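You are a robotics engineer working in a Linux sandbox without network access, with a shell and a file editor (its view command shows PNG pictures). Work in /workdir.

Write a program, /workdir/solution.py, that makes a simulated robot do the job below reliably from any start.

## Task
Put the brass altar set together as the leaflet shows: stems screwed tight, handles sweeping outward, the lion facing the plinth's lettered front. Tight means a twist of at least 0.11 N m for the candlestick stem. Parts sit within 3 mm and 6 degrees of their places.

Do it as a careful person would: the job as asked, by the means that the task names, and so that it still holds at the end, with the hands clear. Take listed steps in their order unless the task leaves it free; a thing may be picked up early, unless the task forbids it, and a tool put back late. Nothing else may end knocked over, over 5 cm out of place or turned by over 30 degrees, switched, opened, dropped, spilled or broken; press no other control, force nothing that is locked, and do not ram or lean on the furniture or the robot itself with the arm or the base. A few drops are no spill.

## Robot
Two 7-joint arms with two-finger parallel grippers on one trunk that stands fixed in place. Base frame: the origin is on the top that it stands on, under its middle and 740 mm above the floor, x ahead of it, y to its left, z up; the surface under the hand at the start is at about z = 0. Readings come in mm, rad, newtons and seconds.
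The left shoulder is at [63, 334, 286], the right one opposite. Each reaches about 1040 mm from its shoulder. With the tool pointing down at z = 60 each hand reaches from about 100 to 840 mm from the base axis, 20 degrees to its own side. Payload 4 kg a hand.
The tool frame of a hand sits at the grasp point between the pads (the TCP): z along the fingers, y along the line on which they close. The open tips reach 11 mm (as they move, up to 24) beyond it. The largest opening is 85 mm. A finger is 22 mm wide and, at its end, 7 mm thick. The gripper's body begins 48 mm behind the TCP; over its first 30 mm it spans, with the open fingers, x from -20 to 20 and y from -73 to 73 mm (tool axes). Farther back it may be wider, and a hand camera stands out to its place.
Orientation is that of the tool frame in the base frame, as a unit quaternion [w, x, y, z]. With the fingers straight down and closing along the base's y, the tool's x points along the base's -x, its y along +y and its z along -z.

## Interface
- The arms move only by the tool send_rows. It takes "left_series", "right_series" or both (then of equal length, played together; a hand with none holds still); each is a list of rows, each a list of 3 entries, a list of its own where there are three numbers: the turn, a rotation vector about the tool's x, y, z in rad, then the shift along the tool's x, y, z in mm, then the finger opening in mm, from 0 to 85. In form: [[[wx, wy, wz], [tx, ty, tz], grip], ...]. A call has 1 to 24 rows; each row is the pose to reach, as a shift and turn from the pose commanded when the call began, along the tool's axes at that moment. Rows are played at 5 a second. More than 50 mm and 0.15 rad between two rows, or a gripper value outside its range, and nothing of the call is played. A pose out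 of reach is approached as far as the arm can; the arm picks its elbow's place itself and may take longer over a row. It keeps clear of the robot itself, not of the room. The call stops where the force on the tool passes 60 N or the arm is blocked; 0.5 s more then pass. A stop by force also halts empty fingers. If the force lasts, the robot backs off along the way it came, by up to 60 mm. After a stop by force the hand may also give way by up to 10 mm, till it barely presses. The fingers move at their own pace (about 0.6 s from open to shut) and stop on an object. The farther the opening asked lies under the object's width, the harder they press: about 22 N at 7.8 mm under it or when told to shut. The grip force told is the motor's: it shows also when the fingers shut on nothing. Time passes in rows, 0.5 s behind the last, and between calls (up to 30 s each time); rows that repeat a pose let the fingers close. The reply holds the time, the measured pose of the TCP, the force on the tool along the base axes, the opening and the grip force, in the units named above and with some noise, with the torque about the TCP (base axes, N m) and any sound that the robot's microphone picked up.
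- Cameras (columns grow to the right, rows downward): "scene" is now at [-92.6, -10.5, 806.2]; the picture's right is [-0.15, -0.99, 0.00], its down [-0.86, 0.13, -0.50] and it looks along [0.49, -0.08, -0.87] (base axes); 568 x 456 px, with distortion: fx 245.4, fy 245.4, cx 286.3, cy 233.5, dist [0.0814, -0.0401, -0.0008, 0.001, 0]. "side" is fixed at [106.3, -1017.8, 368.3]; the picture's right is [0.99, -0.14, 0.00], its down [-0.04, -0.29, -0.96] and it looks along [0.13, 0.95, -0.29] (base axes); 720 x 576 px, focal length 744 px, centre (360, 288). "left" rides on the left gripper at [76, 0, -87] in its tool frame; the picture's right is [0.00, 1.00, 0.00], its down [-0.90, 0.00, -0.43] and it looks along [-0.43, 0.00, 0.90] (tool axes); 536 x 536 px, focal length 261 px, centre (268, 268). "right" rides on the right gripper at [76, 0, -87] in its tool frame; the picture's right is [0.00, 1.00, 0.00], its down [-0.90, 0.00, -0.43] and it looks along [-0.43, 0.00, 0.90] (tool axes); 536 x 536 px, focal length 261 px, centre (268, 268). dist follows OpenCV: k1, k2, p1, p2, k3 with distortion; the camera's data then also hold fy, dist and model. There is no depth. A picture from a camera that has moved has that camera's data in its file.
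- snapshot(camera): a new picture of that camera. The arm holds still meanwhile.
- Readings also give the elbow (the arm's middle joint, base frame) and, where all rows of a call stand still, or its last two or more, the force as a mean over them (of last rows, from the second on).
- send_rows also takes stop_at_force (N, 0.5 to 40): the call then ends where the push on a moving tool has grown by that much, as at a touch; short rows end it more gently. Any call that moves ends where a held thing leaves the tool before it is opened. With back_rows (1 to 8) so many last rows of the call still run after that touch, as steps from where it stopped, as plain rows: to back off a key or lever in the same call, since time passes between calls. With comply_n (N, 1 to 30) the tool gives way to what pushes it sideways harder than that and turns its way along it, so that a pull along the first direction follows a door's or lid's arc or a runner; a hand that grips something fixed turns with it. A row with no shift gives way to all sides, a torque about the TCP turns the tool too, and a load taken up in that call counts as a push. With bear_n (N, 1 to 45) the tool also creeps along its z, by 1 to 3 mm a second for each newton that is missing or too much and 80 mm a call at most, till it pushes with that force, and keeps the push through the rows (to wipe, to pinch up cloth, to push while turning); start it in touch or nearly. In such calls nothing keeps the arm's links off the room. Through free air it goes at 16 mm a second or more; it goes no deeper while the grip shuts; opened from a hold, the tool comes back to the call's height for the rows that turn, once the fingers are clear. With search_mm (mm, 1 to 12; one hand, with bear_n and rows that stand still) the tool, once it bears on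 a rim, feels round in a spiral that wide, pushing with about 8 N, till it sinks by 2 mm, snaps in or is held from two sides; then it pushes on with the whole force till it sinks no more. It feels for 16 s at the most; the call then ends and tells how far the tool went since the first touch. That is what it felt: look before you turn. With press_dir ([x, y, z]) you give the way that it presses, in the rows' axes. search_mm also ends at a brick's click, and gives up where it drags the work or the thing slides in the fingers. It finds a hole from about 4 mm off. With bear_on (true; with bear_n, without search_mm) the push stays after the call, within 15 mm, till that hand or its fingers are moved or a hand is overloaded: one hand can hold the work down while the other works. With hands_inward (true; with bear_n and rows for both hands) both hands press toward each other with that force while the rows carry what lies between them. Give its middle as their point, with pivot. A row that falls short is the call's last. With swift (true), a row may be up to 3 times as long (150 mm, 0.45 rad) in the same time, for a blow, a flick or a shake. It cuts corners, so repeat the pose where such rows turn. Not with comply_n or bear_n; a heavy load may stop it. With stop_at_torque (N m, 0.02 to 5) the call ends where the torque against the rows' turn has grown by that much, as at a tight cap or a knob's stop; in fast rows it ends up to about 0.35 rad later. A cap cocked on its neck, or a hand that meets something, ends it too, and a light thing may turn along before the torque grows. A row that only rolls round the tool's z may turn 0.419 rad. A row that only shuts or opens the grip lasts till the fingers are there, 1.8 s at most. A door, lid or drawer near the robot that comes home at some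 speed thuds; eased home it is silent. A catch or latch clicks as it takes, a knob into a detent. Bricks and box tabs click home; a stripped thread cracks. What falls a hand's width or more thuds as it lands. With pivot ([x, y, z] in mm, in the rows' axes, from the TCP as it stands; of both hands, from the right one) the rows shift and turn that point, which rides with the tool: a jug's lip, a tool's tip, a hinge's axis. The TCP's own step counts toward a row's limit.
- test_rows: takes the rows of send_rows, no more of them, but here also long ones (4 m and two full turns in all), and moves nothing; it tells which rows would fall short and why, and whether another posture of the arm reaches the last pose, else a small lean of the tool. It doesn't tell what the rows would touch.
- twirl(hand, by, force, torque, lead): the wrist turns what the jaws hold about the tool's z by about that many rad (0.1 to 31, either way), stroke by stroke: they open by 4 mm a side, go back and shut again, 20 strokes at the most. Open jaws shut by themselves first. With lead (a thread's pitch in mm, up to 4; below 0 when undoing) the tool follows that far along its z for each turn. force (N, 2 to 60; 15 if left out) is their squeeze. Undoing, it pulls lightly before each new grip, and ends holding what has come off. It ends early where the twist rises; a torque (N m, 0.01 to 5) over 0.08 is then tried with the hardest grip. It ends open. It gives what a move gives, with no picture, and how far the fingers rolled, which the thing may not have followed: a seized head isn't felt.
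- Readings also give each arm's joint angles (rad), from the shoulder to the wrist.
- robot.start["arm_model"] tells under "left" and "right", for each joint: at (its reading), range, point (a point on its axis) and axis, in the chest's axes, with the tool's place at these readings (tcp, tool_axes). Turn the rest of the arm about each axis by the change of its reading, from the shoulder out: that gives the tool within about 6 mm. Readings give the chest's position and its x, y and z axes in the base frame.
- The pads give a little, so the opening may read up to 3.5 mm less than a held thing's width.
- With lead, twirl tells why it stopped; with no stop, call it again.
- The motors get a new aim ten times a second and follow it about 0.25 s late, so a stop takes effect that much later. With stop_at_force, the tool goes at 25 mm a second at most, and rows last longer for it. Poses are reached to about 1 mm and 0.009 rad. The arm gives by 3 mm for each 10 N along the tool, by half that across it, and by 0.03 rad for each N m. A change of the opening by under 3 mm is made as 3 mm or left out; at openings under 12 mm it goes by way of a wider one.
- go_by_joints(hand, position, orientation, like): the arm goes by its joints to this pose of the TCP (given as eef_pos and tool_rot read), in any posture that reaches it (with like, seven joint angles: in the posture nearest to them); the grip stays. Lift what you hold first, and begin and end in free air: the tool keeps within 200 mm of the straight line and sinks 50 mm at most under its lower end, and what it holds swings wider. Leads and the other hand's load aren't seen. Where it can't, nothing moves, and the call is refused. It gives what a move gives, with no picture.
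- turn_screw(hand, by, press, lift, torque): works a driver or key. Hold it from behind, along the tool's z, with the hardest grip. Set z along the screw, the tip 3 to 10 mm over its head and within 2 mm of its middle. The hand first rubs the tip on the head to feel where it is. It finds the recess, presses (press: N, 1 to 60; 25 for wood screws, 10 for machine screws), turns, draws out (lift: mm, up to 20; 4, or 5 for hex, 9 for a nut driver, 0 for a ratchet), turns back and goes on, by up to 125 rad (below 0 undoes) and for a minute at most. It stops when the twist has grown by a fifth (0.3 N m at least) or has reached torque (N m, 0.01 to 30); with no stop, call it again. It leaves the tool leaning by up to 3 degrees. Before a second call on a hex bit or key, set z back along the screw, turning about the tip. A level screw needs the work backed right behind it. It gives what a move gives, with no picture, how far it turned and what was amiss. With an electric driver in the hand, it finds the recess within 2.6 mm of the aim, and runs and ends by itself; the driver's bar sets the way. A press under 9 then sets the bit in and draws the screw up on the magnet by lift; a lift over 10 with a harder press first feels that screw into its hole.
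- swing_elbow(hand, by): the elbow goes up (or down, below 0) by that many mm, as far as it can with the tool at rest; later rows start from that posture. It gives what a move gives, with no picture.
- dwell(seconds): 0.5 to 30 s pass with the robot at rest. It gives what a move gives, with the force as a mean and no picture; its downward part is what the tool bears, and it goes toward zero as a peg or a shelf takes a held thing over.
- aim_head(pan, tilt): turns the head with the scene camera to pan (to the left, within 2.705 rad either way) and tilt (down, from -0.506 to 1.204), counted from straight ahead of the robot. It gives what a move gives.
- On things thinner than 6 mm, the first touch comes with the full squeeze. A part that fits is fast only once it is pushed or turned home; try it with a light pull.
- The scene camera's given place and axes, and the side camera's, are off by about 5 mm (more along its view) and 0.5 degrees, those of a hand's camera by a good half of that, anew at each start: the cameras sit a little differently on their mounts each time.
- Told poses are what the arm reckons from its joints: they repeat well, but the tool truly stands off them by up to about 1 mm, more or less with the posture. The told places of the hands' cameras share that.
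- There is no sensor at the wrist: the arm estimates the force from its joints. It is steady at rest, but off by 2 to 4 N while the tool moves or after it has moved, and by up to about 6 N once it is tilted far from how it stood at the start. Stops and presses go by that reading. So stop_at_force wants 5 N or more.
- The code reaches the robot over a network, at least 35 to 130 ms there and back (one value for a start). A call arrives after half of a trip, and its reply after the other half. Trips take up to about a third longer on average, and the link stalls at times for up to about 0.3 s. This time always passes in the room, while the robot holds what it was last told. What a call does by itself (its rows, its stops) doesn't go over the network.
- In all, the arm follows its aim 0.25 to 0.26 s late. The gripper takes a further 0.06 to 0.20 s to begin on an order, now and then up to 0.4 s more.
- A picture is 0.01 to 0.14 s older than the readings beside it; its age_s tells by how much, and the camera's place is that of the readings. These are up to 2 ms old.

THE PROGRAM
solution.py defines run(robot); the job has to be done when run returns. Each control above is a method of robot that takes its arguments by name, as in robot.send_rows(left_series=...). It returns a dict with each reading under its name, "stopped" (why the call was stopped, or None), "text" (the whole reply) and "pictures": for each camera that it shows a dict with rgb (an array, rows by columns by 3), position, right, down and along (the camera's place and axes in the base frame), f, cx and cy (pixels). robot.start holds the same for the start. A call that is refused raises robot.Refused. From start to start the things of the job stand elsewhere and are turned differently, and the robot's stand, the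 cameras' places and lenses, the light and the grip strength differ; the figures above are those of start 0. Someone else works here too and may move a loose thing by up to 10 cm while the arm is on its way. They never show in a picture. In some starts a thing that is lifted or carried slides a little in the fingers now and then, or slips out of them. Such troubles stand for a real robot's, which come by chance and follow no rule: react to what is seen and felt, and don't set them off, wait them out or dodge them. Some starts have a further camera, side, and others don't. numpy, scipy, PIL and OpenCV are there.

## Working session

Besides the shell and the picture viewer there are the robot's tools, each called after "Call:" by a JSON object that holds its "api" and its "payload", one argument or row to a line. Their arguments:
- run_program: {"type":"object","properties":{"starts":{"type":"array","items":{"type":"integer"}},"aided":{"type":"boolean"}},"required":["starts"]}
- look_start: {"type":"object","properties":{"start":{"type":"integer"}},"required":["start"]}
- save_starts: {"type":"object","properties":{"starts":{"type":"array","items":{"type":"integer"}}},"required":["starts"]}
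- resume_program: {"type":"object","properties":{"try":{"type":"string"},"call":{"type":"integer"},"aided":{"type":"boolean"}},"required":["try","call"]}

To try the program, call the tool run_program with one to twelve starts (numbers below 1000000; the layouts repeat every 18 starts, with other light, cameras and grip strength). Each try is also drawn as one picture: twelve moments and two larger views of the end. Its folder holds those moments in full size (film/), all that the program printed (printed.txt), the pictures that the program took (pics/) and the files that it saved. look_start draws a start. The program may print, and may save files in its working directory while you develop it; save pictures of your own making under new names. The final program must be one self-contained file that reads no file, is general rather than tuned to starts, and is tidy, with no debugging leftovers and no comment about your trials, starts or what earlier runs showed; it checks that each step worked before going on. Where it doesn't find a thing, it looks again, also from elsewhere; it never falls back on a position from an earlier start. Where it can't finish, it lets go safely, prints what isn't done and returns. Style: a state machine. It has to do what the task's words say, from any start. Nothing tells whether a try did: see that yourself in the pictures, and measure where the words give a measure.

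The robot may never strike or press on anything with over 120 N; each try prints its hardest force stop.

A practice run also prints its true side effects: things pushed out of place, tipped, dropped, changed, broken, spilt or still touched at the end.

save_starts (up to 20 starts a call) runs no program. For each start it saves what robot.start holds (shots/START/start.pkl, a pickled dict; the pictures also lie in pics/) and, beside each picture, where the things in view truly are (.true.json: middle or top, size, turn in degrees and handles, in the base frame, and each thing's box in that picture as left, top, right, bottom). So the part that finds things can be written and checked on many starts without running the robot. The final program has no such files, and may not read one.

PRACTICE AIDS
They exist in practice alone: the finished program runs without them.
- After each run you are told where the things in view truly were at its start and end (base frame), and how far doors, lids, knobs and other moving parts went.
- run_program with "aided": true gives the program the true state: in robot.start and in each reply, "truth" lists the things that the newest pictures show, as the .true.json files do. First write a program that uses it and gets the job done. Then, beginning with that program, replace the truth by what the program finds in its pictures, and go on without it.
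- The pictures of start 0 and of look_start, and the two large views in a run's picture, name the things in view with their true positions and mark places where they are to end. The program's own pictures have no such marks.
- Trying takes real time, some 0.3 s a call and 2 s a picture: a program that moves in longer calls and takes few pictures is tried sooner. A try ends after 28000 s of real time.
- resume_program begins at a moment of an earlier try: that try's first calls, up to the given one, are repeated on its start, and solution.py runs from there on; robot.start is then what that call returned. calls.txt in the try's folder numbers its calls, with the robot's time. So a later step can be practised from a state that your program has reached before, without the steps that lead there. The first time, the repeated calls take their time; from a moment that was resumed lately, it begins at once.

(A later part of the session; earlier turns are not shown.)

```bash
cd /workdir && cat src/d_vision.py
```

```text
# ---------------------------------------------------------------- pictures and edge fitting

class Thing:
    """A shape at a pose. If it has a base (what it sits in or on, or is held by), it moves with that."""

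    def __init__(self, kind, T, base=None, shape=None):
        self.kind, self.shape = kind, shape or SHAPES[kind]
        self.put(T, base)

    def put(self, T, base=None):
        self.base, self.T = base, T

    @property
    def T(self):
        return self.local if self.base is None else self.base.T @ self.local

    @T.setter
    def T(self, T):
        self.local = T if self.base is None else inverse(self.base.T) @ T

    @property
    def bases(self):
        return [] if self.base is None else [self.base, *self.base.bases]

    @property
    def middle(self):
        return place(self.T, self.shape.middle)

    @property
    def bottom(self):
        return place(self.T, self.shape.points)[:, 2].min()

    @property
    def level(self):
        """Whether it stands on the table, upright or on its head."""
        return abs(self.T[2, 2]) > 0.997 and abs(self.bottom) < 4


def besides(things, thing):
    return [other for other in things if other is not thing]


def brass_parts(things):
    """Those of the things that show yellow; of the plinth, its feet."""
    return [Thing("feet", thing.T) if thing.kind == "plinth" else thing for thing in things if thing.kind != "leaflet"]


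def camera_pose(picture):
    axes = np.array([picture["right"], picture["down"], picture["along"]], float).T
    return pose(picture["position"], Rotation.from_matrix(axes).as_matrix())


class View:
    """One picture, with the pose of its camera (x right, y down, z along the view)."""

    def __init__(self, picture, mount=None, screens=()):
        rgb = np.ascontiguousarray(picture["rgb"][..., :3])
        self.f, self.centre = picture["f"], np.array([picture["cx"], picture["cy"]]) - 0.5
        if picture.get("dist") is not None:
            K = np.array([[self.f, 0, self.centre[0]], [0, picture.get("fy", self.f), self.centre[1]], [0, 0, 1]])
            rgb = cv2.undistort(rgb, K, np.array(picture["dist"], float), None, K * [1, self.f / K[1, 1], 1] ** np.eye(3))
        self.told = camera_pose(picture)
        self.mount = np.eye(4) if mount is None else mount
        self.screens = list(screens)
        self.size = np.array(rgb.shape[1::-1])
        self.colour = rgb.astype(np.float32) / self.white(rgb)
        red, green, blue = cv2.split(cv2.GaussianBlur(self.colour, (0, 0), 0.7))
        self.yellow = (green - blue) / (red + green + blue + 0.06)
        self.redness = (red - green) / (red + green + blue + 0.06)
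        self.screened = self.silhouette(self.screens)
        self.brass = (self.yellow > 0.075) & (self.redness < 0.09 + 0.9 * self.yellow) & ~self.screened

    @staticmethod
    def white(rgb):
        """The colour of the table's top: the usual one among the bright and nearly grey pixels."""
        pixels = rgb[::4, ::4].reshape(-1, 3).astype(np.float32)
        grey = pixels[np.ptp(pixels, axis=1) < 0.22 * pixels.max(1) + 1]
        if len(grey) < 50:
            return np.float32([170, 170, 170])
        level = grey.sum(1)
        return np.maximum(np.median(grey[level >= 0.75 * np.percentile(level, 97)], axis=0), 40)

    @property
    def T(self):
        return self.told @ self.mount

    def project(self, points):
        """Pixels and depths of points."""
        local = place(inverse(self.T), points)
        return self.f * local[..., :2] / np.maximum(local[..., 2:], 1.0) + self.centre, local[..., 2]

    def inside(self, pixels, border=0):
        return ((pixels >= border) & (pixels <= self.size - 1 - border)).all(-1)

    def ground(self, pixels, height):
        """Where the rays through pixels meet a level plane."""
        local = (np.asarray(pixels, float) - self.centre) / self.f
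        rays = np.concatenate([local, np.ones_like(local[..., :1])], -1) @ self.T[:3, :3].T
        return self.T[:3, 3] + rays * (height - self.T[2, 3]) / np.minimum(rays[..., 2:], -1e-3)

    def silhouette(self, things, corner=(0, 0), size=None):
        """Mask of things in the picture, or in a window of it."""
        mask = np.zeros(tuple(self.size if size is None else size)[::-1], np.uint8)
        for thing in things:
            slabs = thing.shape.slabs
            pixels, depth = self.project(place(thing.T, np.vstack(slabs)))
            pixels = np.clip((pixels - corner) * 8, -8e4, 8e4).round().astype(np.int32)
            start = 0
            for slab in slabs:
                span = slice(start, start + len(slab))
                start += len(slab)
                if depth[span].max() > 10:
                    cv2.fillConvexPoly(mask, cv2.convexHull(pixels[span]), 1, cv2.LINE_8, 3)
        return mask.astype(bool)

    def hidden(self, points, things):
        """Which points lie behind any of the things."""
        eye = self.T[:3, 3]
        rays = points - eye
        lengths = norm(rays)
        hidden = np.zeros(len(points), bool)
        for thing in things:
            to_middle = thing.middle - eye
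            near = np.flatnonzero(~hidden & (norm(np.cross(rays, to_middle)) < thing.shape.radius * lengths))
            if not len(near):
                continue
            back = inverse(thing.T)
            corners = thing.shape.corners - place(back, eye)
            offsets = (thing.shape.normals * corners[:, 0]).sum(1)
            corners, normals, offsets = corners[offsets < 0], thing.shape.normals[offsets < 0], offsets[offsets < 0]
            ways = (unit(rays[near]) @ thing.T[:3, :3]).astype(np.float32)
            within = np.ones((len(near), len(corners)), bool)
            for i in range(3):
                within &= ways @ np.cross(corners[:, i], corners[:, i - 1]).T.astype(np.float32) >= 0
            ray, face = np.nonzero(within)
            reach = offsets[face] / np.minimum((ways[ray] * normals[face]).sum(1), -1e-9)
            hidden[near[ray[reach < lengths[near[ray]] - 1.0]]] = True
        return hidden

    def edges(self, thing, others=(), gap=2.5):
        """Indices of a thing's edge points that show in this picture, about gap pixels apart."""
        shape = thing.shape
        eye = place(inverse(thing.T), self.T[:3, 3])
        front = ((eye - shape.corners[:, 0]) * shape.normals).sum(1) > 0
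        facing = front[shape.edge_sides].sum(1)
        index = np.flatnonzero((facing == 1) | ((facing == 2) & shape.edge_sharp))
        points = place(thing.T, shape.edge_points[index])
        pixels, depth = self.project(points)
        across = norm(np.cross(unit(shape.edge_points[index] - eye), shape.edge_ways[index]))
        keep = np.flatnonzero(self.inside(pixels, 4) & (depth > 25) & (across > 0.25))
        keep = keep[np.unique(np.round(pixels[keep] / gap) @ [1, 4096], return_index=True)[1]]
        return index[keep[~self.hidden(points[keep], [thing, *others, *self.screens])]]

    def match(self, thing, index, reach, masks=None):
        """Look across each edge point for an edge in the picture, up to reach pixels away.

        With masks (of the thing, and of other brass), only the outline counts, and only where yellow ends.
        Gives the points, how far off the edges lie (pixels), how that changes as a point moves, a weight,
        and the edges' normals in the picture.
        """
        points = place(thing.T, thing.shape.edge_points[index])
        pixels, depth = self.project(points)
        ways = unit(self.project(points + 0.1 * thing.shape.edge_ways[index] @ thing.T[:3, :3].T)[0] - pixels)
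        normals = ways[:, ::-1] * [1, -1]
        steps = np.arange(-reach - 1.5, reach + 1.6, 0.5)

        def across(image, offsets):
            grids = [(pixels + side * ways)[:, None] + offsets[:, None] * normals[:, None] for side in (-1, 0, 1)]
            return sum(cv2.remap(image, grid.astype(np.float32), None, cv2.INTER_CUBIC,
                                 borderMode=cv2.BORDER_REPLICATE) for grid in grids) / 3

        if masks is None:
            profile = across(self.colour, steps)
            slope, faint = norm(profile[:, 2:] - profile[:, :-2]), 0.05
        else:
            own, other = (across(mask, np.array([-2.0, 2.0])) > 0.5 for mask in masks)
            outward = (own[:, 0].astype(int) - own[:, 1]) * ~(other & ~own).any(1)
            profile = across(self.yellow, steps) * outward[:, None]
            slope, faint = np.maximum(profile[:, :-2] - profile[:, 2:], 0), 0.015
        slope = (slope[:, :-2] + 2 * slope[:, 1:-1] + slope[:, 2:]) / 4
        before, here, after, steps = slope[:, :-2], slope[:, 1:-1], slope[:, 2:], steps[3:-3]
        merit = ((here >= before) & (here > after)) * here / (here + 1.6 * faint) * np.exp(-(steps / reach) ** 2)
        rows, best = np.arange(len(index)), merit.argmax(1)
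        before, here, after = before[rows, best], here[rows, best], after[rows, best]
        misses = steps[best] + 0.25 * (before - after) / np.minimum(before - 2 * here + after, -1e-6)
        weights = np.where(merit[rows, best] > 0, here ** 2 / (here ** 2 + faint ** 2), 0)
        towards = (normals * (pixels - self.centre)).sum(1, keepdims=True)
        slopes = np.hstack([normals * self.f, -towards]) / depth[:, None] @ self.T[:3, :3].T
        return points, np.where(weights > 0, misses, reach), slopes, weights, normals

    def contrast(self, thing, others=()):
        """How much more brass a thing's silhouette is than the band around it, and how much of it is in view."""
        centre, depth = self.project(thing.middle)
        reach = 1.5 * thing.shape.radius * self.f / max(depth, 30) + 6
        corner, end = np.clip([centre - reach, centre + reach], 0, self.size).astype(int)
        if (end - corner).min() < 4:
            return 0.0, 0.0
        window = np.s_[corner[1]:end[1], corner[0]:end[0]]
        mask = self.silhouette([thing], corner, end - corner)
        seen = ~self.screened[window] & ~grown(self.silhouette(brass_parts(others), corner, end - corner), 1)
        inner, band = ~grown(~mask, 1) & seen, grown(mask, 4) & ~grown(mask, 1) & seen
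        if min(inner.sum(), band.sum()) < 12:
            return 0.0, 0.0
        brass = self.brass[window]
        return brass[inner].mean() - brass[band].mean(), np.sqrt(inner.sum()) * seen[mask].mean()


def grown(mask, pixels):
    disc = cv2.getStructuringElement(cv2.MORPH_ELLIPSE, (2 * pixels + 1,) * 2)
    return cv2.dilate(mask.astype(np.uint8), disc).astype(bool)


# How far a thing is expected to turn about three axes and to shift along them, and the reaches of a fit's rounds.
FIXED = (1e-4,) * 6
ON_TABLE = (1e-4, 1e-4, 0.5, 20, 20, 0.4)
TUMBLED = (0.06, 0.06, 0.5, 20, 20, 2)
IN_PLACE = (0.004, 0.004, 0.006, 0.3, 0.3, 0.2)
TURNED = (0.004, 0.004, 0.1, 0.3, 0.3, 0.2)
ASKEW = (0.06, 0.06, 0.06, 2, 2, 2)
IN_FINGERS = (0.01, 0.015, 0.02, 0.25, 0.3, 0.35)
SHAKEN = (0.025, 0.05, 0.025, 0.6, 0.35, 1.5)
COARSE, MEDIUM, FINE = (12, 8, 5, 3, 2, 1.5, 1.5), (5, 3, 2, 1.5, 1.5), (3, 2, 1.5, 1.5)


def fit(thing, views, freedom=ON_TABLE, reaches=FINE, others=(), axes=np.eye(3), mount=None):
    """Move a thing until its edges lie on the pictures' edges; gives the share of its edges that then match.

    The others hide parts of it, and those that ride on it count with it. With mount, the correction to the pose
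    of the views' camera is adjusted too, in place. Edges of all directions weigh alike in the share.
    """
    stiffness = np.diag(np.array([*freedom, 0.008, 0.008, 0.008, 4, 4, 4][:6 if mount is None else 12]) ** -2.0)
    if thing.kind in ROUND:
        stiffness[:3, :3] += 1e4 * np.outer(thing.T[:3, 2] @ axes, thing.T[:3, 2] @ axes)
    moved = np.zeros(len(stiffness))
    everything = [thing, *besides(others, thing)]
    group = [other for other in everything if other is thing or thing in other.bases]
    for count, reach in enumerate(reaches):
        if count == 0 or reaches[count - 1] >= 3:
            shown = [(view, member, view.edges(member, besides(everything, member))) for view in views for member in group]
            shown = [entry for entry in shown if len(entry[2]) >= 8]
            if not shown:
                return 0.0
        centre, matches = thing.middle, []
        for view, member, index in shown:
            masks = None
            if reach > 3 and member.kind != "plinth":
                masks = [view.silhouette(things).astype(np.float32)
                         for things in ([member], brass_parts(besides(everything, member)))]
            points, miss, slopes, weight, normal = view.match(member, index, reach, masks)
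            row = [np.cross(points - centre, slopes) @ axes, slopes @ axes]
            if mount is not None:
                camera = view.T
                row += [-np.cross(points - camera[:3, 3], slopes) @ camera[:3, :3], -slopes @ camera[:3, :3]]
            matches.append((np.hstack(row), miss, weight, normal))
        rows, misses, weights, normals = map(np.concatenate, zip(*matches))
        step = np.zeros(len(moved))
        for scale in (0.7, 0.4, 0.25):
            trust = weights / (1 + ((misses - rows @ step) / (scale * reach)) ** 2) ** 2 / max(1, reach / 2) ** 2
            weighted = rows.T * trust
            step = np.linalg.solve(weighted @ rows + stiffness, weighted @ misses - stiffness @ moved)
        moved += step
        thing.T = pose(centre + axes @ step[3:6], axes @ step[:3]) @ pose(-centre) @ thing.T
        if mount is not None:
            mount[:] = mount @ pose(step[9:], step[6:9])
    hits = (np.abs(misses - rows @ step) < 0.8) * np.minimum(1, 2 * weights)
    return np.sqrt(max(0.0, np.linalg.det(normals.T * hits @ normals)) / np.linalg.det(normals.T @ normals + np.eye(2)))


def nearest_views(thing, views, count=5):
    views = [view for view in views if view.inside(view.project(thing.middle)[0], 6)]
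    return sorted(views, key=lambda view: norm(view.T[:3, 3] - thing.middle))[:count]


def contrast(thing, views, others):
    """How much more brass than its surroundings a thing is in the pictures; high if they can't tell."""
    contrasts = [view.contrast(thing, besides(others, thing)) for view in nearest_views(thing, views)]
    values, weights = np.transpose([*contrasts, (0.7, 2.0)])
    return max(0.0, np.average(values, weights=weights))


def evidence(thing, views, others=(), tumbled=False):
    """Fit a guess and tell how well the pictures bear it out, from 0 to 1. Unusual poses count a little less."""
    tumbled = tumbled or not thing.level
    share = fit(thing, nearest_views(thing, views), TUMBLED if tumbled else ON_TABLE, COARSE, others)
    return np.sqrt(share) * contrast(thing, views, others) - 0.04 * tumbled - 0.04 * (thing.T[2, 2] < -0.9)


# ---------------------------------------------------------------- finding things

def resting(kind, T):
    """A pose turned as T, in which a part touches the table and has its middle over the origin."""
    shape, T = SHAPES[kind], pose(turn=T[:3, :3])
    return pose(-place(T, shape.middle) * [1, 1, 0] - place(T, shape.points)[:, 2].min() * UP) @ T


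def rests(kind, tilts, bearings=(0,)):
    """Poses on the table of a part that is tipped over by the tilts toward the bearings (degrees)."""
    return [resting(kind, spin(y=tilt) @ spin(z=-bearing)) for tilt in np.radians(tilts) for bearing in np.radians(bearings)]


LAID_OUT = {kind: rests(kind, (0, 91) if kind == "stem" else (0,))
            for kind in ("urn", "lid", "stem", "pan", "socket", "rack", "stand")}
FALLEN = {
    "urn": rests("urn", (90, 70, 114), (90, 270, 50, 130, 230, 310)) + rests("urn", (140,), (40, 140, 220, 320))
    + rests("urn", (180,)),
    "handle": rests("handle", (90,), (90, 270)) + rests("handle", (72,)) + rests("handle", (100,), (180,)),
    "lid": rests("lid", (108,), range(0, 360, 45)),
    "stem": rests("stem", (91,)),
    "pan": rests("pan", (180,)),
    "socket": rests("socket", (86, 180)),
}
FLOORS = {"plinth": PLINTH_TOP, "stand": STAND_TOP}
ANYHOW = {kind: LAID_OUT.get(kind, [])[:1] + poses for kind, poses in FALLEN.items()}


def yaw_choices(kind, T, count):
    return [0.0] if kind in ROUND and abs(T[2, 2]) > 0.99 else np.arange(count) * 2 * np.pi / count


def floors(spot, known):
    """The heights that something near a spot may rest at."""
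    return [0, *(FLOORS[thing.kind] for thing in known if thing.kind in FLOORS
                 and (np.abs(place(inverse(thing.T), spot)[:2]) < thing.shape.high[:2] + 20).all())]


def guesses(view, poses, known):
    """Things whose silhouettes are like the brass patches that the known things don't account for.

    poses gives, for each kind that is sought, the ways in which it may rest.
    """
    explained = grown(view.silhouette(brass_parts(known)), 2)
    mask = cv2.morphologyEx(view.brass.astype(np.uint8), cv2.MORPH_CLOSE, np.ones((3, 3), np.uint8)) & ~explained
    _, labels, boxes, centres = cv2.connectedComponentsWithStats(mask.astype(np.uint8))
    blind = view.screened | explained
    found = []
    for label, (area, centre) in enumerate(zip(boxes[1:, 4], centres[1:]), 1):
        spot = view.ground(centre, 20)
        scale = view.f / max(view.project(spot)[1], 1)
        if not (150 < area / scale ** 2 < 16000 and area > 25 and on_table(spot) and norm(spot - view.T[:3, 3]) < 650):
            continue
        corner = np.maximum(centre - 110 * scale, 0).astype(int)
        end = np.minimum(centre + 110 * scale, view.size).astype(int)
        window = np.s_[corner[1]:end[1], corner[0]:end[0]]
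        patch, seen = labels[window] == label, ~blind[window]

        def likeness(kind, T):
            height = place(T, SHAPES[kind].middle)[2]
            thing = Thing(kind, pose(view.ground(centre, height) * [1, 1, 0]) @ T)
            drawn = view.silhouette([thing], corner, end - corner)
            moments = cv2.moments((drawn & seen).astype(np.uint8))
            if not moments["m00"]:
                return 0.0, thing
            middle = np.array([moments["m10"], moments["m01"]]) / moments["m00"] + corner
            thing.T = pose(view.ground(centre, height) - view.ground(middle, height)) @ thing.T
            drawn = np.roll(drawn, np.round(centre - middle).astype(int), (1, 0)) & seen
            return np.count_nonzero(drawn & patch) / np.count_nonzero(drawn | patch), thing

        ranked = []
        for kind, floor in itertools.product(poses, floors(spot, known)):
            for rest in poses[kind] if 0.25 < area / scale ** 2 / SHAPES[kind].radius ** 2 < 4.5 else ():
                tries = sorted(((*likeness(kind, pose((0, 0, floor), (0, 0, yaw)) @ rest), yaw)
                                for yaw in yaw_choices(kind, rest, 24)), key=lambda entry: -entry[0])
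                ranked += tries[:1] + [entry for entry in tries if abs(wrap(entry[2] - tries[0][2])) > 1.5][:1]
        ranked.sort(key=lambda entry: -entry[0])
        found += [thing for value, thing, _ in ranked[:4] if value > max(0.5, ranked[0][0] - 0.15)]
    return found


def alike(a, b, reach):
    """Whether two things are the same kind in nearly the same pose."""
    between = inverse(a.T) @ b.T
    angle = lean_of(between) if a.kind in ROUND else norm(turn_of(between))
    return a.kind == b.kind and norm(a.middle - b.middle) < reach and angle < 0.2


def overlap(a, b):
    """Whether either thing's middle lies within the other's box."""
    return any((np.abs(place(inverse(q.T), p.middle) - q.shape.middle) < (q.shape.high - q.shape.low) / 2 + 3).all()
               or norm((p.middle - q.middle)[:2]) < 15 for p, q in ((a, b), (b, a)))


def lookalikes(thing):
    """The poses of a thing that are easily taken for its own, beginning with that."""
    centre = pose(thing.middle)
    turns = [spin(z=yaw) for yaw in yaw_choices(thing.kind, thing.T, 8 if thing.kind == "lid" and thing.T[2, 2] > 0.9 else 2)]
    if thing.kind in ("pan", "socket") and len(turns) == 1:
        turns.append(spin(y=np.pi))
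    return [centre @ turn @ inverse(centre) @ thing.T for turn in turns]


def settle(thing, views, others, lead=0.0):
    """Give a thing the lookalike pose that the pictures bear out best, if by a lead; it may also lie aslant."""
    tries = [Thing(thing.kind, T) for T in lookalikes(thing)]
    scores = [evidence(guess, views, besides(others, thing)) for guess in tries]
    best = np.argmax(scores) if max(scores) > scores[0] + lead else 0
    thing.T, free = tries[best].T, Thing(thing.kind, tries[best].T)
    if thing.level and evidence(free, views, besides(others, thing), True) > scores[best] + 0.03:
        thing.T = free.T


def detect(views, wanted, known, poses, least=0.4):
    """The wanted kinds of things (each as often as it is listed) that the pictures show besides the known ones."""
    poses = {kind: poses[kind] for kind in poses if kind in wanted}
    tried, rated = [], []
    for view in views if poses else ():
        for thing in guesses(view, poses, known):
            if not any(alike(thing, other, 5) for other in tried):
                tried += [Thing(thing.kind, thing.T), thing]
                rated.append((evidence(thing, views, known), thing))
    found, wanted = [], list(wanted)
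    for score, thing in sorted(rated, key=lambda entry: -entry[0]):
        if score > least and thing.kind in wanted and not any(overlap(thing, other) for other in found):
            found.append(thing)
            wanted.remove(thing.kind)
    for thing in found:
        settle(thing, views, [*known, *found])
    return found


def facing(T, views, marks, shade):
    """Of a pose and its half turn, the one whose marks show more of a shade (an image, given a view)."""
    def amount(T):
        values = [0.0]
        for view in views:
            pixels = view.project(place(T, marks))[0]
            x, y = pixels[view.inside(pixels)].round().astype(int).T
            values += list(shade(view)[y, x][~view.screened[y, x]])
        return np.mean(values)

    return max(T, T @ spin(z=np.pi), key=amount)


def detect_plinth(views, before, riders):
    """The plinth's pose, from its dark red top. Its three brass rings tell its front, unless it is known from before."""
    tried, rated = [], []
    for view in views:
        red = (view.redness > 0.08) & (view.yellow < 0.05) & (view.colour[..., 0] < 0.9) & ~view.screened
        red = cv2.morphologyEx(red.astype(np.uint8), cv2.MORPH_OPEN, np.ones((2, 2), np.uint8))
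        red = cv2.morphologyEx(red, cv2.MORPH_CLOSE, np.ones((9, 9), np.uint8))
        for outline in cv2.findContours(red, cv2.RETR_EXTERNAL, cv2.CHAIN_APPROX_SIMPLE)[0]:
            points = view.ground(outline[:, 0], 0.7 * PLINTH_TOP)[:, :2].astype(np.float32)
            centre, sides, degrees = cv2.minAreaRect(points)
            if not (on_table(centre) and 270 < max(sides) < 345 and 85 < min(sides) < 150):
                continue
            start = pose((*centre, 0), (0, 0, np.radians(degrees) + np.pi / 2 * (sides[1] > sides[0])))
            if before and start[:3, 0] @ before.T[:3, 0] < 0:
                start = start @ spin(z=np.pi)
            plinth = Thing("plinth", start)
            if not any(alike(plinth, other, 8) for other in tried):
                parts = [Thing(part.kind, start @ inverse(before.T) @ part.T, plinth) for part in riders]
                rated.append((fit(plinth, views, reaches=COARSE, others=parts), plinth.T))
                tried += [Thing("plinth", start), plinth]
    share, T = max(rated, key=lambda entry: entry[0], default=(0, None))
    if share < 0.3:
        return None
    return T if before else facing(T, views, RING_MARKS, lambda view: view.yellow)


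def empty_slots(T, things):
    """The poses of the slots in a stand at T that hold none of the things."""
    return [T @ slot for slot in RACK_SLOTS if all(distance(T @ slot, thing.T) > 10 for thing in things)]


def detect_handles(stand, views, others):
    """More handles that stand in the stand's slots. The first that is found settles which way round the stand is."""
    rated = []
    for flip in (0,) if any(other.base is stand for other in others) else (0, np.pi):
        for slot in empty_slots(stand.T @ spin(z=flip), others):
            handles = [Thing("handle", slot @ turn) for turn in QUARTERS]
            shares = [fit(handle, nearest_views(handle, views), IN_PLACE, FINE, others) for handle in handles]
            rated.append((max(shares), flip, handles[np.argmax(shares)]))
    rated = sorted((entry for entry in rated if entry[0] > 0.55), key=lambda entry: -entry[0])
    if rated:
        stand.T = stand.T @ spin(z=rated[0][1])
    return [Thing("handle", handle.T, stand) for _, flip, handle in rated if flip == rated[0][1]]


def detect_seated(seat, views, others):
    """The part that the pictures show in a seat, at home or askew; None if they show none."""
    home = Thing(seat.kind, seat.T)
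    share = fit(home, views, TURNED if seat.kind == "lid" else IN_PLACE, FINE + FINE, others)
    tries = [Thing(seat.kind, lifted(seat.T, height * seat.depth)) for height in (0, 0.5, 1)]
    shares = [fit(guess, views, ASKEW, MEDIUM, others) for guess in tries]
    part, share = (tries[np.argmax(shares)], max(shares)) if max(shares) > share + 0.1 else (home, share)
    return part if share > 0.42 and share * contrast(part, views, others) > 0.3 else None


def detect_load(part, contact, view, others):
    """Fit a held part to its hand's picture; it may have slid down, or swung about its contact with the pads.

    The farther it is to have moved, the plainer that must show. Tells how well the picture bears it out.
    """
    def attempt(T, freedom, reaches):
        guess = Thing(part.kind, T)
        score = fit(guess, [view], freedom, reaches, others, part.base.T[:3, :3])
        score *= min(1.0, 0.3 + contrast(guess, [view], others))
        moved = norm(place(guess.T, corners) - place(start, corners)).max()
        return score - (T is not start) * min(0.22, 0.06 + 0.012 * moved), score, guess.T

    def best(attempts, count=1):
        return sorted(attempts, key=lambda entry: -entry[0])[:count]

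    start, corners = part.T, [part.shape.low, part.shape.high]
    pivot = pose(place(start, contact), part.base.T[:3, :3])
    slid = [lifted(start, -drop) for drop in range(2, 42, 2)]
    swung = [pivot @ spin(y=angle) @ inverse(pivot) @ start for angle in np.arange(-1.2, 1.21, 0.06)]
    attempts = [attempt(start, IN_FINGERS, FINE)]
    for poses in (slid, swung):
        if best(attempts)[0][1] < 0.72:
            likely = best((attempt(T, IN_FINGERS, (3,)) for T in poses), 4)
            attempts += [attempt(T, SHAKEN, MEDIUM) for *_, T in likely]
    _, score, part.T = best(attempts)[0]
    return score


def detect_leaflets(view):
    """The leaflets that stand along the far side of the work, from their outlines in the head's picture."""
    grey = cv2.GaussianBlur(np.log(view.colour + 0.1), (0, 0), 0.9)
    slopes = np.stack([cv2.Sobel(grey, cv2.CV_32F, *order) / 8 for order in ((1, 0), (0, 1))], -1)
    bearings = np.arange(12) * np.pi / 12
    strength = norm(np.moveaxis(slopes @ [np.cos(bearings), np.sin(bearings)], 2, -1))
    strength = np.maximum(strength - np.roll(strength, 6, -1), 0)
    strength = strength / (strength + 0.02)
    spots = np.stack(np.meshgrid(np.arange(440, 680, 5), np.arange(-900, 900, 5), [0]), -1).reshape(-1, 3)
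    best, yaws = np.zeros(len(spots)), np.zeros(len(spots))
    for yaw in np.add.outer([-np.pi / 2, np.pi / 2], np.arange(-0.27, 0.28, 0.03)).ravel():
        corners = view.project(spots[:, None] + place(spin(z=yaw), LEAFLET_BOARD))[0].astype(np.float32)
        sides = np.roll(corners, -1, 1) - corners
        across = np.round(np.arctan2(sides[..., 0], -sides[..., 1]) * 12 / np.pi).astype(int) % 12
        pixels = np.round(corners + np.linspace(0.03, 0.97, 14)[:, None, None, None] * sides).astype(int)
        x, y = np.moveaxis(np.clip(pixels, 0, view.size - 1), -1, 0)
        score = np.sqrt((strength[y, x, across] * view.inside(pixels)).mean(0)).mean(1) ** 2
        best, yaws = np.maximum(score, best), np.where(score > best, yaw, yaws)
    leaflets = []
    for _ in range(3):
        i = best.argmax()
        if best[i] > 0.42:
            leaflets.append(Thing("leaflet", pose(spots[i], (0, 0, yaws[i]))))
        best[np.abs(spots[:, 1] - spots[i, 1]) < 400] = 0
    return leaflets


def on_table(point):
    return -60 < point[0] < 620 and abs(point[1]) < 800
```

```bash
cd /workdir && cat dev/t_plan.py && cat dev/log.py && cat dev/drop.py && cat dev/guard.py && cat dev/t_fall.py | head -80
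```

```text
from dev.world import *
def make(s):
    things=true_things(s); A=Assembly(Fake(s))
    A.plinth.part=[t for t in things if t.kind=='plinth'][0]
    A.leaflets=[t for t in things if t.kind=='leaflet']; A.stand=([t for t in things if t.kind=='stand']+[None])[0]
    A.loose=[t for t in things if t.kind in HOLDS]
    hs=[t for t in A.loose if t.kind=='handle']
    if A.stand is None and len(hs)==2:
        h=min(hs,key=lambda h:h.T[:3,0]@h.T[:3,3]); A.stand=Thing('stand',h.T@inverse(RACK_SLOTS[0]))
    elif A.stand.T[:3,0]@hs[0].T[:3,0]<0: A.stand.T=A.stand.T@spin(z=np.pi)
    return A
def simulate(A,most=22,until=None):
    line=[]
    for _ in range(most):
        if not A.open_seats or (until and until()): break
        t0=time.time()
        try: st=A.choose()
        except Setback as e: line.append(f'!!{e}'); break
        if st!=A.approach: line.append('!!'+st.__name__); break
        job=A.job; P=job.pick; cl=A.cloud(job.arm,job.part); c0=effort(job.arm,P)+tightness(job.arm,job.grasp,P,cl,90)
        S=P@shift(z=-90); w0=next(routes(job.arm,job.arm.before(S[1,3],job.arm.angles(S)[0][6]),S,Gripper(job.grasp.opening),A.cloud(job.arm),(20,12)),None)
        if not w0: line.append('!!NOAPPROACH')
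        job.arm.T=P; A.loose.remove(job.part); job.part.put(job.part.T,job.arm)
        if not job.choose_seat(A.cloud(job.arm)): line.append('!!noseat'); break
        T=job.seat.T@job.turn; E=job.over(-job.seat.depth); c1=effort(job.arm,E)+tightness(job.arm,job.grasp,E,cl,40,job.seat.threaded)
        G=Gripper(job.grasp.width,job.part); t1=time.time(); w1=next(low_routes(job.arm,lifted(P,25),job.over(HOVERS[0]),G,A.cloud(job.arm)),None); hs=' h%.0f/%.0f(%.1fs)'%(np.mean([G.lowest(q) for q in w1]),max(G.lowest(q) for q in w1),time.time()-t1) if w1 else ' HIGH'
        w1=w1 or next(routes(job.arm,lifted(P,25),job.over(HOVERS[0]),G,A.cloud(job.arm),(35,22,12)),None)
        line.append(f"{job.part.kind[:3]}{'' if job.seat.under else '>T%d'%np.degrees(lean_of(T))} {job.arm.name[0]} l{np.pi-lean_of(P):.1f} c{c0:.1f}/{c1:.1f}"+hs+(f' d{job.grasp.cost:.1f}' if job.grasp.cost else '')+('' if w1 else ' !!NOWAY')+(f' {time.time()-t0:.0f}s' if time.time()-t0>4 else ''))
        if job.seat.under:
            job.seat.part=Thing(job.part.kind,job.seat.T,job.seat.under.part)
            if job.seat not in A.seats: A.loose.append(job.seat.part); line[-1]+=' SLOT'
        else:
            l=np.degrees(lean_of(T)); k=job.part.kind
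            if (k=='lid' and l<30) or (k=='pan' and l<80): T=pose(place(T,job.part.shape.middle)*[1,1,0])@resting(k,pose(turn=swing(T[:3,2],UP))@T)
            job.part.put(T); A.loose.append(job.part)
    else: line.append('!!ENDLESS')
    return line
if __name__=='__main__':
    t0=time.time(); print({k:len(grasps(k)) for k in HOLDS},time.time()-t0)
    for s in map(int,sys.argv[1:]):
        t0=time.time(); line=simulate(make(s)); print(s,'%.0fs'%(time.time()-t0),'; '.join(line),flush=True)

_CALLS,_SECS=1200,4200
import pickle as _pk, sys as _sys, builtins as _b, time as _tm
np.set_printoptions(suppress=True,precision=2,linewidth=200)
_NAMES={'altar plinth':'plinth','brass urn':'urn','lion lid':'lid','drip pan':'pan','candle socket':'socket','candlestick stem':'stem','handle stand':'stand','urn handle':'handle'}
_S=dict(n=0,asm=None,truth=[],t=0)
def _L(*a): _b.print(*a,file=open('log.txt','a'))
def print(*a,**k): _L('>>>',*a); _b.print(f"[{_S['t']:.0f}]",*a)
def _caller():
    f=_sys._getframe(2)
    while f and f.f_code.co_name not in _STATES: f=f.f_back
    return f.f_code.co_name if f else '?'
_STATES='survey calibrate examine identify choose approach grasp carry align insert screw set_down release check recover put_back let_go inspect finish'.split()
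def _wrap(cls,name,after=None,before=None):
    f=getattr(cls,name)
    @functools.wraps(f)
    def w(*a,**k):
        b=before(*a,**k) if before else None
        r=f(*a,**k)
        if after: after(r,b,*a,**k)
        return r
    setattr(cls,name,w)
def _wrapf(name,after=None,before=None):
    f=globals()[name]
    def w(*a,**k):
        b=before(*a,**k) if before else None
        r=f(*a,**k)
        if after: after(r,b,*a,**k)
        return r
    globals()[name]=w
def _d(A,B):
    d=inverse(A)@B; R=A[:3,:3]
    return f'{R@d[:3,3]} {np.degrees(R@turn_of(d)).round(1)}'
def _true(th):
    c=[t for t in _S['truth'] if _NAMES.get(t['name'])==th.kind]
    if not c: return ''
    t=min(c,key=lambda t:norm(th.middle-t['centre']))
    return f" | true{(np.array(t['centre'])-th.middle).round(1)} yaw {t['yaw']} ({np.degrees(yaw_of(th.T)):.0f}) tilt {t['tilt']} ({np.degrees(lean_of(th.T)):.0f})"
def _st(name):
    def before(self,*a):
        _S['asm']=self; j=self.job
        _L(f"== {name} t={_S['t']:.0f} call={self.robot._n} cpu={_tm.process_time():.0f}"+(f" {j.part.kind} {j.arm.name} lean {np.pi-lean_of(j.pick):.2f} cost {j.grasp.cost:.1f} pt {j.grasp.point[2]:.0f} at {j.part.middle.round()} tilt {np.degrees(lean_of(j.part.T)):.0f} -> {j.seats[0].under.kind if j.seats[0].under else 'table'}" if name=='approach' else ''))
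    _wrap(Assembly,name,before=before)
for _n in _STATES: _st(_n)
def _read(r,b,self,reply):
    _S['t']=reply['time']; _S['reply']=reply
    if reply.get('stopped') or self.short: _L('   stop:',reply['stopped'],self.short,'F',self.force,'z %.1f'%self.T[2,3])
    for k in reply:
        if 'sound' in k or 'heard' in k: _L('   ',k,reply[k])
_wrap(Arm,'read',after=_read)
_V0=View.__init__
def _vinit(self,picture,*a,**k): _V0(self,picture,*a,**k); self.picture=picture
View.__init__=_vinit
class _Snap:
    def __init__(s,r): s.r=r
    def __getattr__(s,k): return getattr(s.r,k)
    def snapshot(s,**k):
        r=s.r.snapshot(**k); _S['truth']=r.get('truth',[]); return r
_A0=Arm.__init__
def _ainit(self,robot,name): _A0(self,_Snap(robot),name)
Arm.__init__=_ainit
def _look(view,b,arm):
    a=_S['asm']; j=a.job; _S['n']+=1; view.number=_S['n']
    th=a.things
    ok,png=cv2.imencode('.png',np.ascontiguousarray(view.picture['rgb'][...,:3]))
    _pk.dump(dict(n=_S['n'],state=_caller(),arm=arm.name,pic={k:v for k,v in view.picture.items() if k!='rgb'},png=png,mount=arm.mount.copy(),tool=arm.T,width=arm.width,truth=_S['truth'],
        things=[(t.kind,t.T,th.index(t.base) if t.base in th else None) for t in th],part=j and (j.part.kind,j.part.T,th.index(j.part) if j.part in th else None),load=j.part.local if j and j.held else None),open('looks.pkl','ab'))
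_wrap(Arm,'look',after=_look)
def _loc(r,b,self,thing,views,*a): _L(f'   #{views[-1].number} locate {thing.kind} {r:.2f} moved {_d(b,thing.T)}{_true(thing)}')
_wrap(Assembly,'locate',after=_loc,before=lambda self,thing,*a:thing.T)
def _ml(r,b,part,contact,view,others):
    _L(f'   #{view.number} load {r:.2f} w {part.base.width} moved {_d(b,part.T)}{_true(part)}')
    if distance(b,part.T)>1.5: _b.print(f"[{_S['t']:.0f}] ({part.kind} slid {distance(b,part.T):.0f})")
_wrapf('detect_load',after=_ml,before=lambda part,*a:part.T)
def _cal(r,b,self): _L('   mounts',[(a.mount[:3,3].round(1),np.degrees(turn_of(a.mount)).round(2)) for a in self.arms],'leaflets',[l.T[:2,3] for l in self.leaflets],_true(self.plinth.part))
_wrap(Assembly,'calibrate',after=_cal)
_wrap(Assembly,'identify',after=lambda r,b,self:_L('   views',[v.number for v in self.views],'found',[(t.kind,t.middle.round().tolist(),round(np.degrees(lean_of(t.T)))) for t in self.loose]))
def _ins(r,b,self):
    j=self.job; _L('   off home',_d(j.over(-j.seat.depth),j.arm.T),'F',j.arm.force,'->',r.__name__)
_wrap(Assembly,'insert',after=_ins)
def _play(r,b,self,poses,*a,**k):
    if 'search_mm' in k: _L('   SEARCH',_S['reply']['text'][:400]); _b.print(f"[{_S['t']:.0f}] (search {_S['asm'].job.part.kind})")
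_wrap(Arm,'play',after=_play)
_wrap(Arm,'twirl',after=lambda r,b,self,*a:_L('   twirl',r,'w',self.width,'z',self.T[2,3]))
_wrap(Seat,'holds',after=lambda r,b,self,part:_L('   holds',self.kind,r,_d(self.T,part.T),_true(part)))
def _seated(r,b,seat,views,others):
    h=Thing(seat.kind,seat.T)
    _L(f'   #{views[-1].number} seated {seat.kind}',r is not None,'home share %.2f'%fit(h,views,IN_PLACE,FINE,others),'contrast %.2f'%contrast(h,views,others))
_wrapf('detect_seated',after=_seated)

def _rec(self):
    j=self.job
    if j and j.held: _b.print(f"[{_S['t']:.0f}] ({j.part.kind} at {j.part.middle.round()} bottom {j.part.bottom:.0f}, grasped at t={_S.get('tg',0):.0f})")
_wrap(Assembly,'recover',before=_rec)
_wrap(Arm,'set_fingers',after=lambda r,b,self,o:_S.update(tg=_S['t']) if o==0 and self.width>3 else None)

# dev only: let parts of the listed kinds fall, at the lift, on the way or over the seat; stop once a kind is done
_CALLS,_SECS=1500,3600
_DROP=collections.Counter(DROPS); _carry=Assembly.carry; _rng=[]
def carry(self):
    job=self.job; arm=job.arm; kind=job.part.kind
    if not _rng: _rng.append(np.random.default_rng(int(abs(self.plinth.part.T[1,3])*100)))
    rng=_rng[0]
    if _DROP[kind]<=0 or job.seat not in self.seats or job.part.base is not arm or _S.get('again')==kind and _S.pop('again'): return _carry(self)
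    _DROP[kind]-=1; job.seat.tried=True; _S['again']=kind
    mode=rng.choice(['lift','way','hover'],p=PS)
    task=(arm,arm.aim,job.over(HOVERS[0]),Gripper(arm.width,job.part),self.cloud(arm))
    path=next(filter(arm.can_follow,itertools.islice(itertools.chain(low_routes(*task),routes(*task,(25,12))),8)),None)
    if path is None: return _carry(self)
    poses=subdivide([arm.aim,*path],20,0.13); k={'lift':int(rng.integers(1,4)),'way':int(len(poses)*rng.uniform(0.2,0.9))+1,'hover':len(poses)}[mode]
    if k>3: arm.follow(poses[:k-3])
    arm.play(poses[max(k-3,0):k]+[poses[k-1]]*2,arm.width+(0 if mode=='hover' else 8)); arm.set_fingers(arm.width+8)
    raise Setback(f'FORCED DROP {kind} {mode}')
Assembly.carry=carry
_choose=Assembly.choose
def choose(self):
    if UNTIL and not any(s.kind==UNTIL for s in self.open_seats): print('STOP after',UNTIL); return None
    return _choose(self)
Assembly.choose=choose

import time as _time
class _Stop(BaseException): pass
class _Guard:
    def __init__(s,r,calls,secs): s._r=r; s._n=0; s._t=_time.time(); s._calls=calls; s._secs=secs; s.start=r.start; s.Refused=r.Refused
    def __getattr__(s,k):
        f=getattr(s._r,k)
        def call(*a,**kw):
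            s._n+=1
            if s._n>s._calls or _time.time()-s._t>s._secs: raise _Stop(f'WATCHDOG after {s._n} calls')
            return f(*a,**kw)
        return call
_run=run
def run(robot):
    import signal,threading
    g=_Guard(robot,_CALLS,_SECS)
    def alarm(*a): raise _Stop('WATCHDOG alarm')
    try: signal.signal(signal.SIGALRM,alarm); signal.alarm(_SECS+60)
    except Exception as e: print('no alarm',e)
    try: _run(g)
    except _Stop as e: print(e)
    try: signal.alarm(0)
    except Exception: pass
    print('real time',round(_time.time()-g._t),'cpu',round(_time.process_time()),'calls',g._n)
from dev.t_plan import *
# usage: kind count seed ; a part of that kind lies fallen somewhere between its start place and its seat
kind,count,seed=sys.argv[1],int(sys.argv[2]),int(sys.argv[3]); rng=np.random.default_rng(seed); bad=0
for i in range(count):
    s=int(rng.integers(18)); A=make(s); seats=[q for q in A.seats if q.kind==kind]; seat=seats[rng.integers(len(seats))]
    late='late' in sys.argv
    done=[q for q in A.seats if q is not seat and (late and q.kind!=kind and seat not in (q.under,q.under.under) or A.seats.index(q)<A.seats.index(seats[0]) or q.kind==kind and (late or rng.random()<0.5))]
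    for q in done:
        A.loose.remove([p for p in A.loose if p.kind==q.kind][0]); q.part=Thing(q.kind,q.T,q.under.part)
    part=[p for p in A.loose if p.kind==kind][0]
    for p in [p for p in A.loose if p.kind==kind and p is not part]: pass
    for _ in range(200):
        t=1 if late else rng.choice([0,0,rng.random(),1]); spot=(1-t)*part.middle+t*seat.T[:3,3]+rng.normal(0,35,3)
        j=rng.integers(2 if kind=='handle' and rng.random()<0.8 else len(FALLEN[kind])); rest=FALLEN[kind][j]
        T=pose([*spot[:2],0],(0,0,rng.uniform(-3.2,3.2)))@rest; P=place(T,part.shape.cloud)
        pl=place(inverse(A.plinth.part.T),P); on=(np.abs(pl[:,:2])<[150,55]).all(1)
        if on.mean()>0.8: T=lifted(T,22.5); P=place(T,part.shape.cloud)
        elif on.any(): continue
        if cKDTree(np.vstack([place(o.T,o.shape.cloud) for o in A.things if o is not part and (o.kind!='plinth')]+[place(A.plinth.part.T,SHAPES['feet'].cloud)])).query(P)[0].min()>3 and not (A.stand and (np.abs(place(inverse(A.stand.T),P)[:,:2])<[60,22.5]).all(1).any()): break
    part.put(T); t0=time.time(); line=simulate(A,7,lambda:all(q.part for q in seats)); fail=any('!!' in l for l in line); bad+=fail
    if fail or '-v' in sys.argv: print(i,'s%d'%s,place(T,part.shape.middle).round(),'pl',place(inverse(A.plinth.part.T),place(T,part.shape.middle)).round(),'rest',j,'%.0fs'%(time.time()-t0),'; '.join(re.sub(r' h\d+/\d+\(.*?\)','',l) for l in line),flush=True)
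print(kind,'bad',bad,'of',count)
```

```bash
cd /workdir && cp -r src src_024 && python3 -m cProfile -o /tmp/p.prof -m dev.t_plan 3 2>&1 | tail -3 && python3 -c "
import pstats; pstats.Stats('/tmp/p.prof').sort_stats('cumtime').print_stats(28)" | cut -c1-150 | tail -34
```

```text
{'urn': 2688, 'handle': 2128, 'lid': 3276, 'stem': 396, 'pan': 648, 'socket': 450} 6.567189693450928
3 129s urn r l0.0 c0.1/0.1 h75/85(0.6s); han l l0.3 c0.6/0.2 h57/124(1.1s) d0.3; han r l0.5 c0.8/0.6 h49/124(1.7s) d0.8; lid r l0.3 c0.2/0.2 h88/164(4.4s) 5s; ste r l0.0 c0.1/0.9 h51/93(0.5s) 7s; ste>T91 l l0.5 c0.5/0.5 h29/34(0.7s) d0.3 28s; ste>T0 r l0.8 c1.4/1.2 h34/55(0.2s) d0.3 5s; ste l l0.0 c0.1/1.0 h45/93(0.9s) 5s; pan r l0.0 c0.2/0.1 h73/174(2.2s) 30s; pan r l0.0 c0.3/0.2 h88/174(0.7s) 4s; soc l l0.0 c0.1/0.6 h93/174(1.9s) d0.3 33s; soc r l0.3 c0.4/0.4 h61/174(2.9s) d0.8 7s
   Ordered by: cumulative time
   List reduced from 2356 to 28 due to restriction <28>

   ncalls  tottime  percall  cumtime  percall filename:lineno(function)
    387/1    0.003    0.000  136.699  136.699 {built-in method builtins.exec}
        1    0.000    0.000  136.699  136.699 <string>:1(<module>)
        1    0.000    0.000  136.699  136.699 <frozen runpy>:206(run_module)
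        1    0.000    0.000  136.697  136.697 <frozen runpy>:65(_run_code)
        1    0.000    0.000  136.697  136.697 /workdir/dev/t_plan.py:1(<module>)
        1    0.003    0.003  129.454  129.454 /workdir/dev/t_plan.py:12(simulate)
       12    0.000    0.000  109.755    9.146 /workdir/src/g_assembly.py:242(choose)
       43    0.166    0.004  108.870    2.532 /workdir/src/g_assembly.py:296(plan)
       43    3.600    0.084  108.705    2.528 /workdir/src/f_plan.py:186(best_job)
       12    0.000    0.000   77.807    6.484 /workdir/src/g_assembly.py:262(direct_job)
  1598461    1.299    0.000   67.568    0.000 /workdir/src/f_plan.py:117(effort)
   769261    8.155    0.000   59.983    0.000 /workdir/src/e_motion.py:166(strain)
       27    0.000    0.000   55.232    2.046 /workdir/src/g_assembly.py:289(cost_after)
    51061   19.355    0.000   49.535    0.001 /workdir/src/e_motion.py:30(gap)
   534/55    0.012    0.000   49.295    0.896 /workdir/src/f_plan.py:104(cheapest)
    18413    2.593    0.000   45.357    0.002 /workdir/src/f_plan.py:138(landings)
   769321    2.583    0.000   43.302    0.000 /workdir/src/e_motion.py:161(angles)
   771939   14.558    0.000   36.991    0.000 /workdir/src/e_motion.py:141(posture)
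        2    0.000    0.000   31.947   15.974 /workdir/src/g_assembly.py:270(staging_job)
       19    0.000    0.000   29.851    1.571 /workdir/src/g_assembly.py:264(with_sequel)
     4060    0.122    0.000   29.046    0.007 /workdir/src/f_plan.py:122(tightness)
      281    0.002    0.000   27.610    0.098 /workdir/src/f_plan.py:188(surcharge)
      198    0.001    0.000   25.088    0.127 /workdir/src/f_plan.py:144(best_landing)
     3192    0.023    0.000   25.076    0.008 /workdir/src/f_plan.py:146(surcharge)
  2128853   22.730    0.000   22.730    0.000 {method 'reduce' of 'numpy.ufunc' objects}
  129/104    0.000    0.000   18.095    0.174 {built-in method builtins.next}
       24    0.029    0.001   17.892    0.745 /workdir/src/e_motion.py:271(low_routes)
  1597326    1.175    0.000   17.391    0.000 /workdir/src/a_head.py:81(norm)
```

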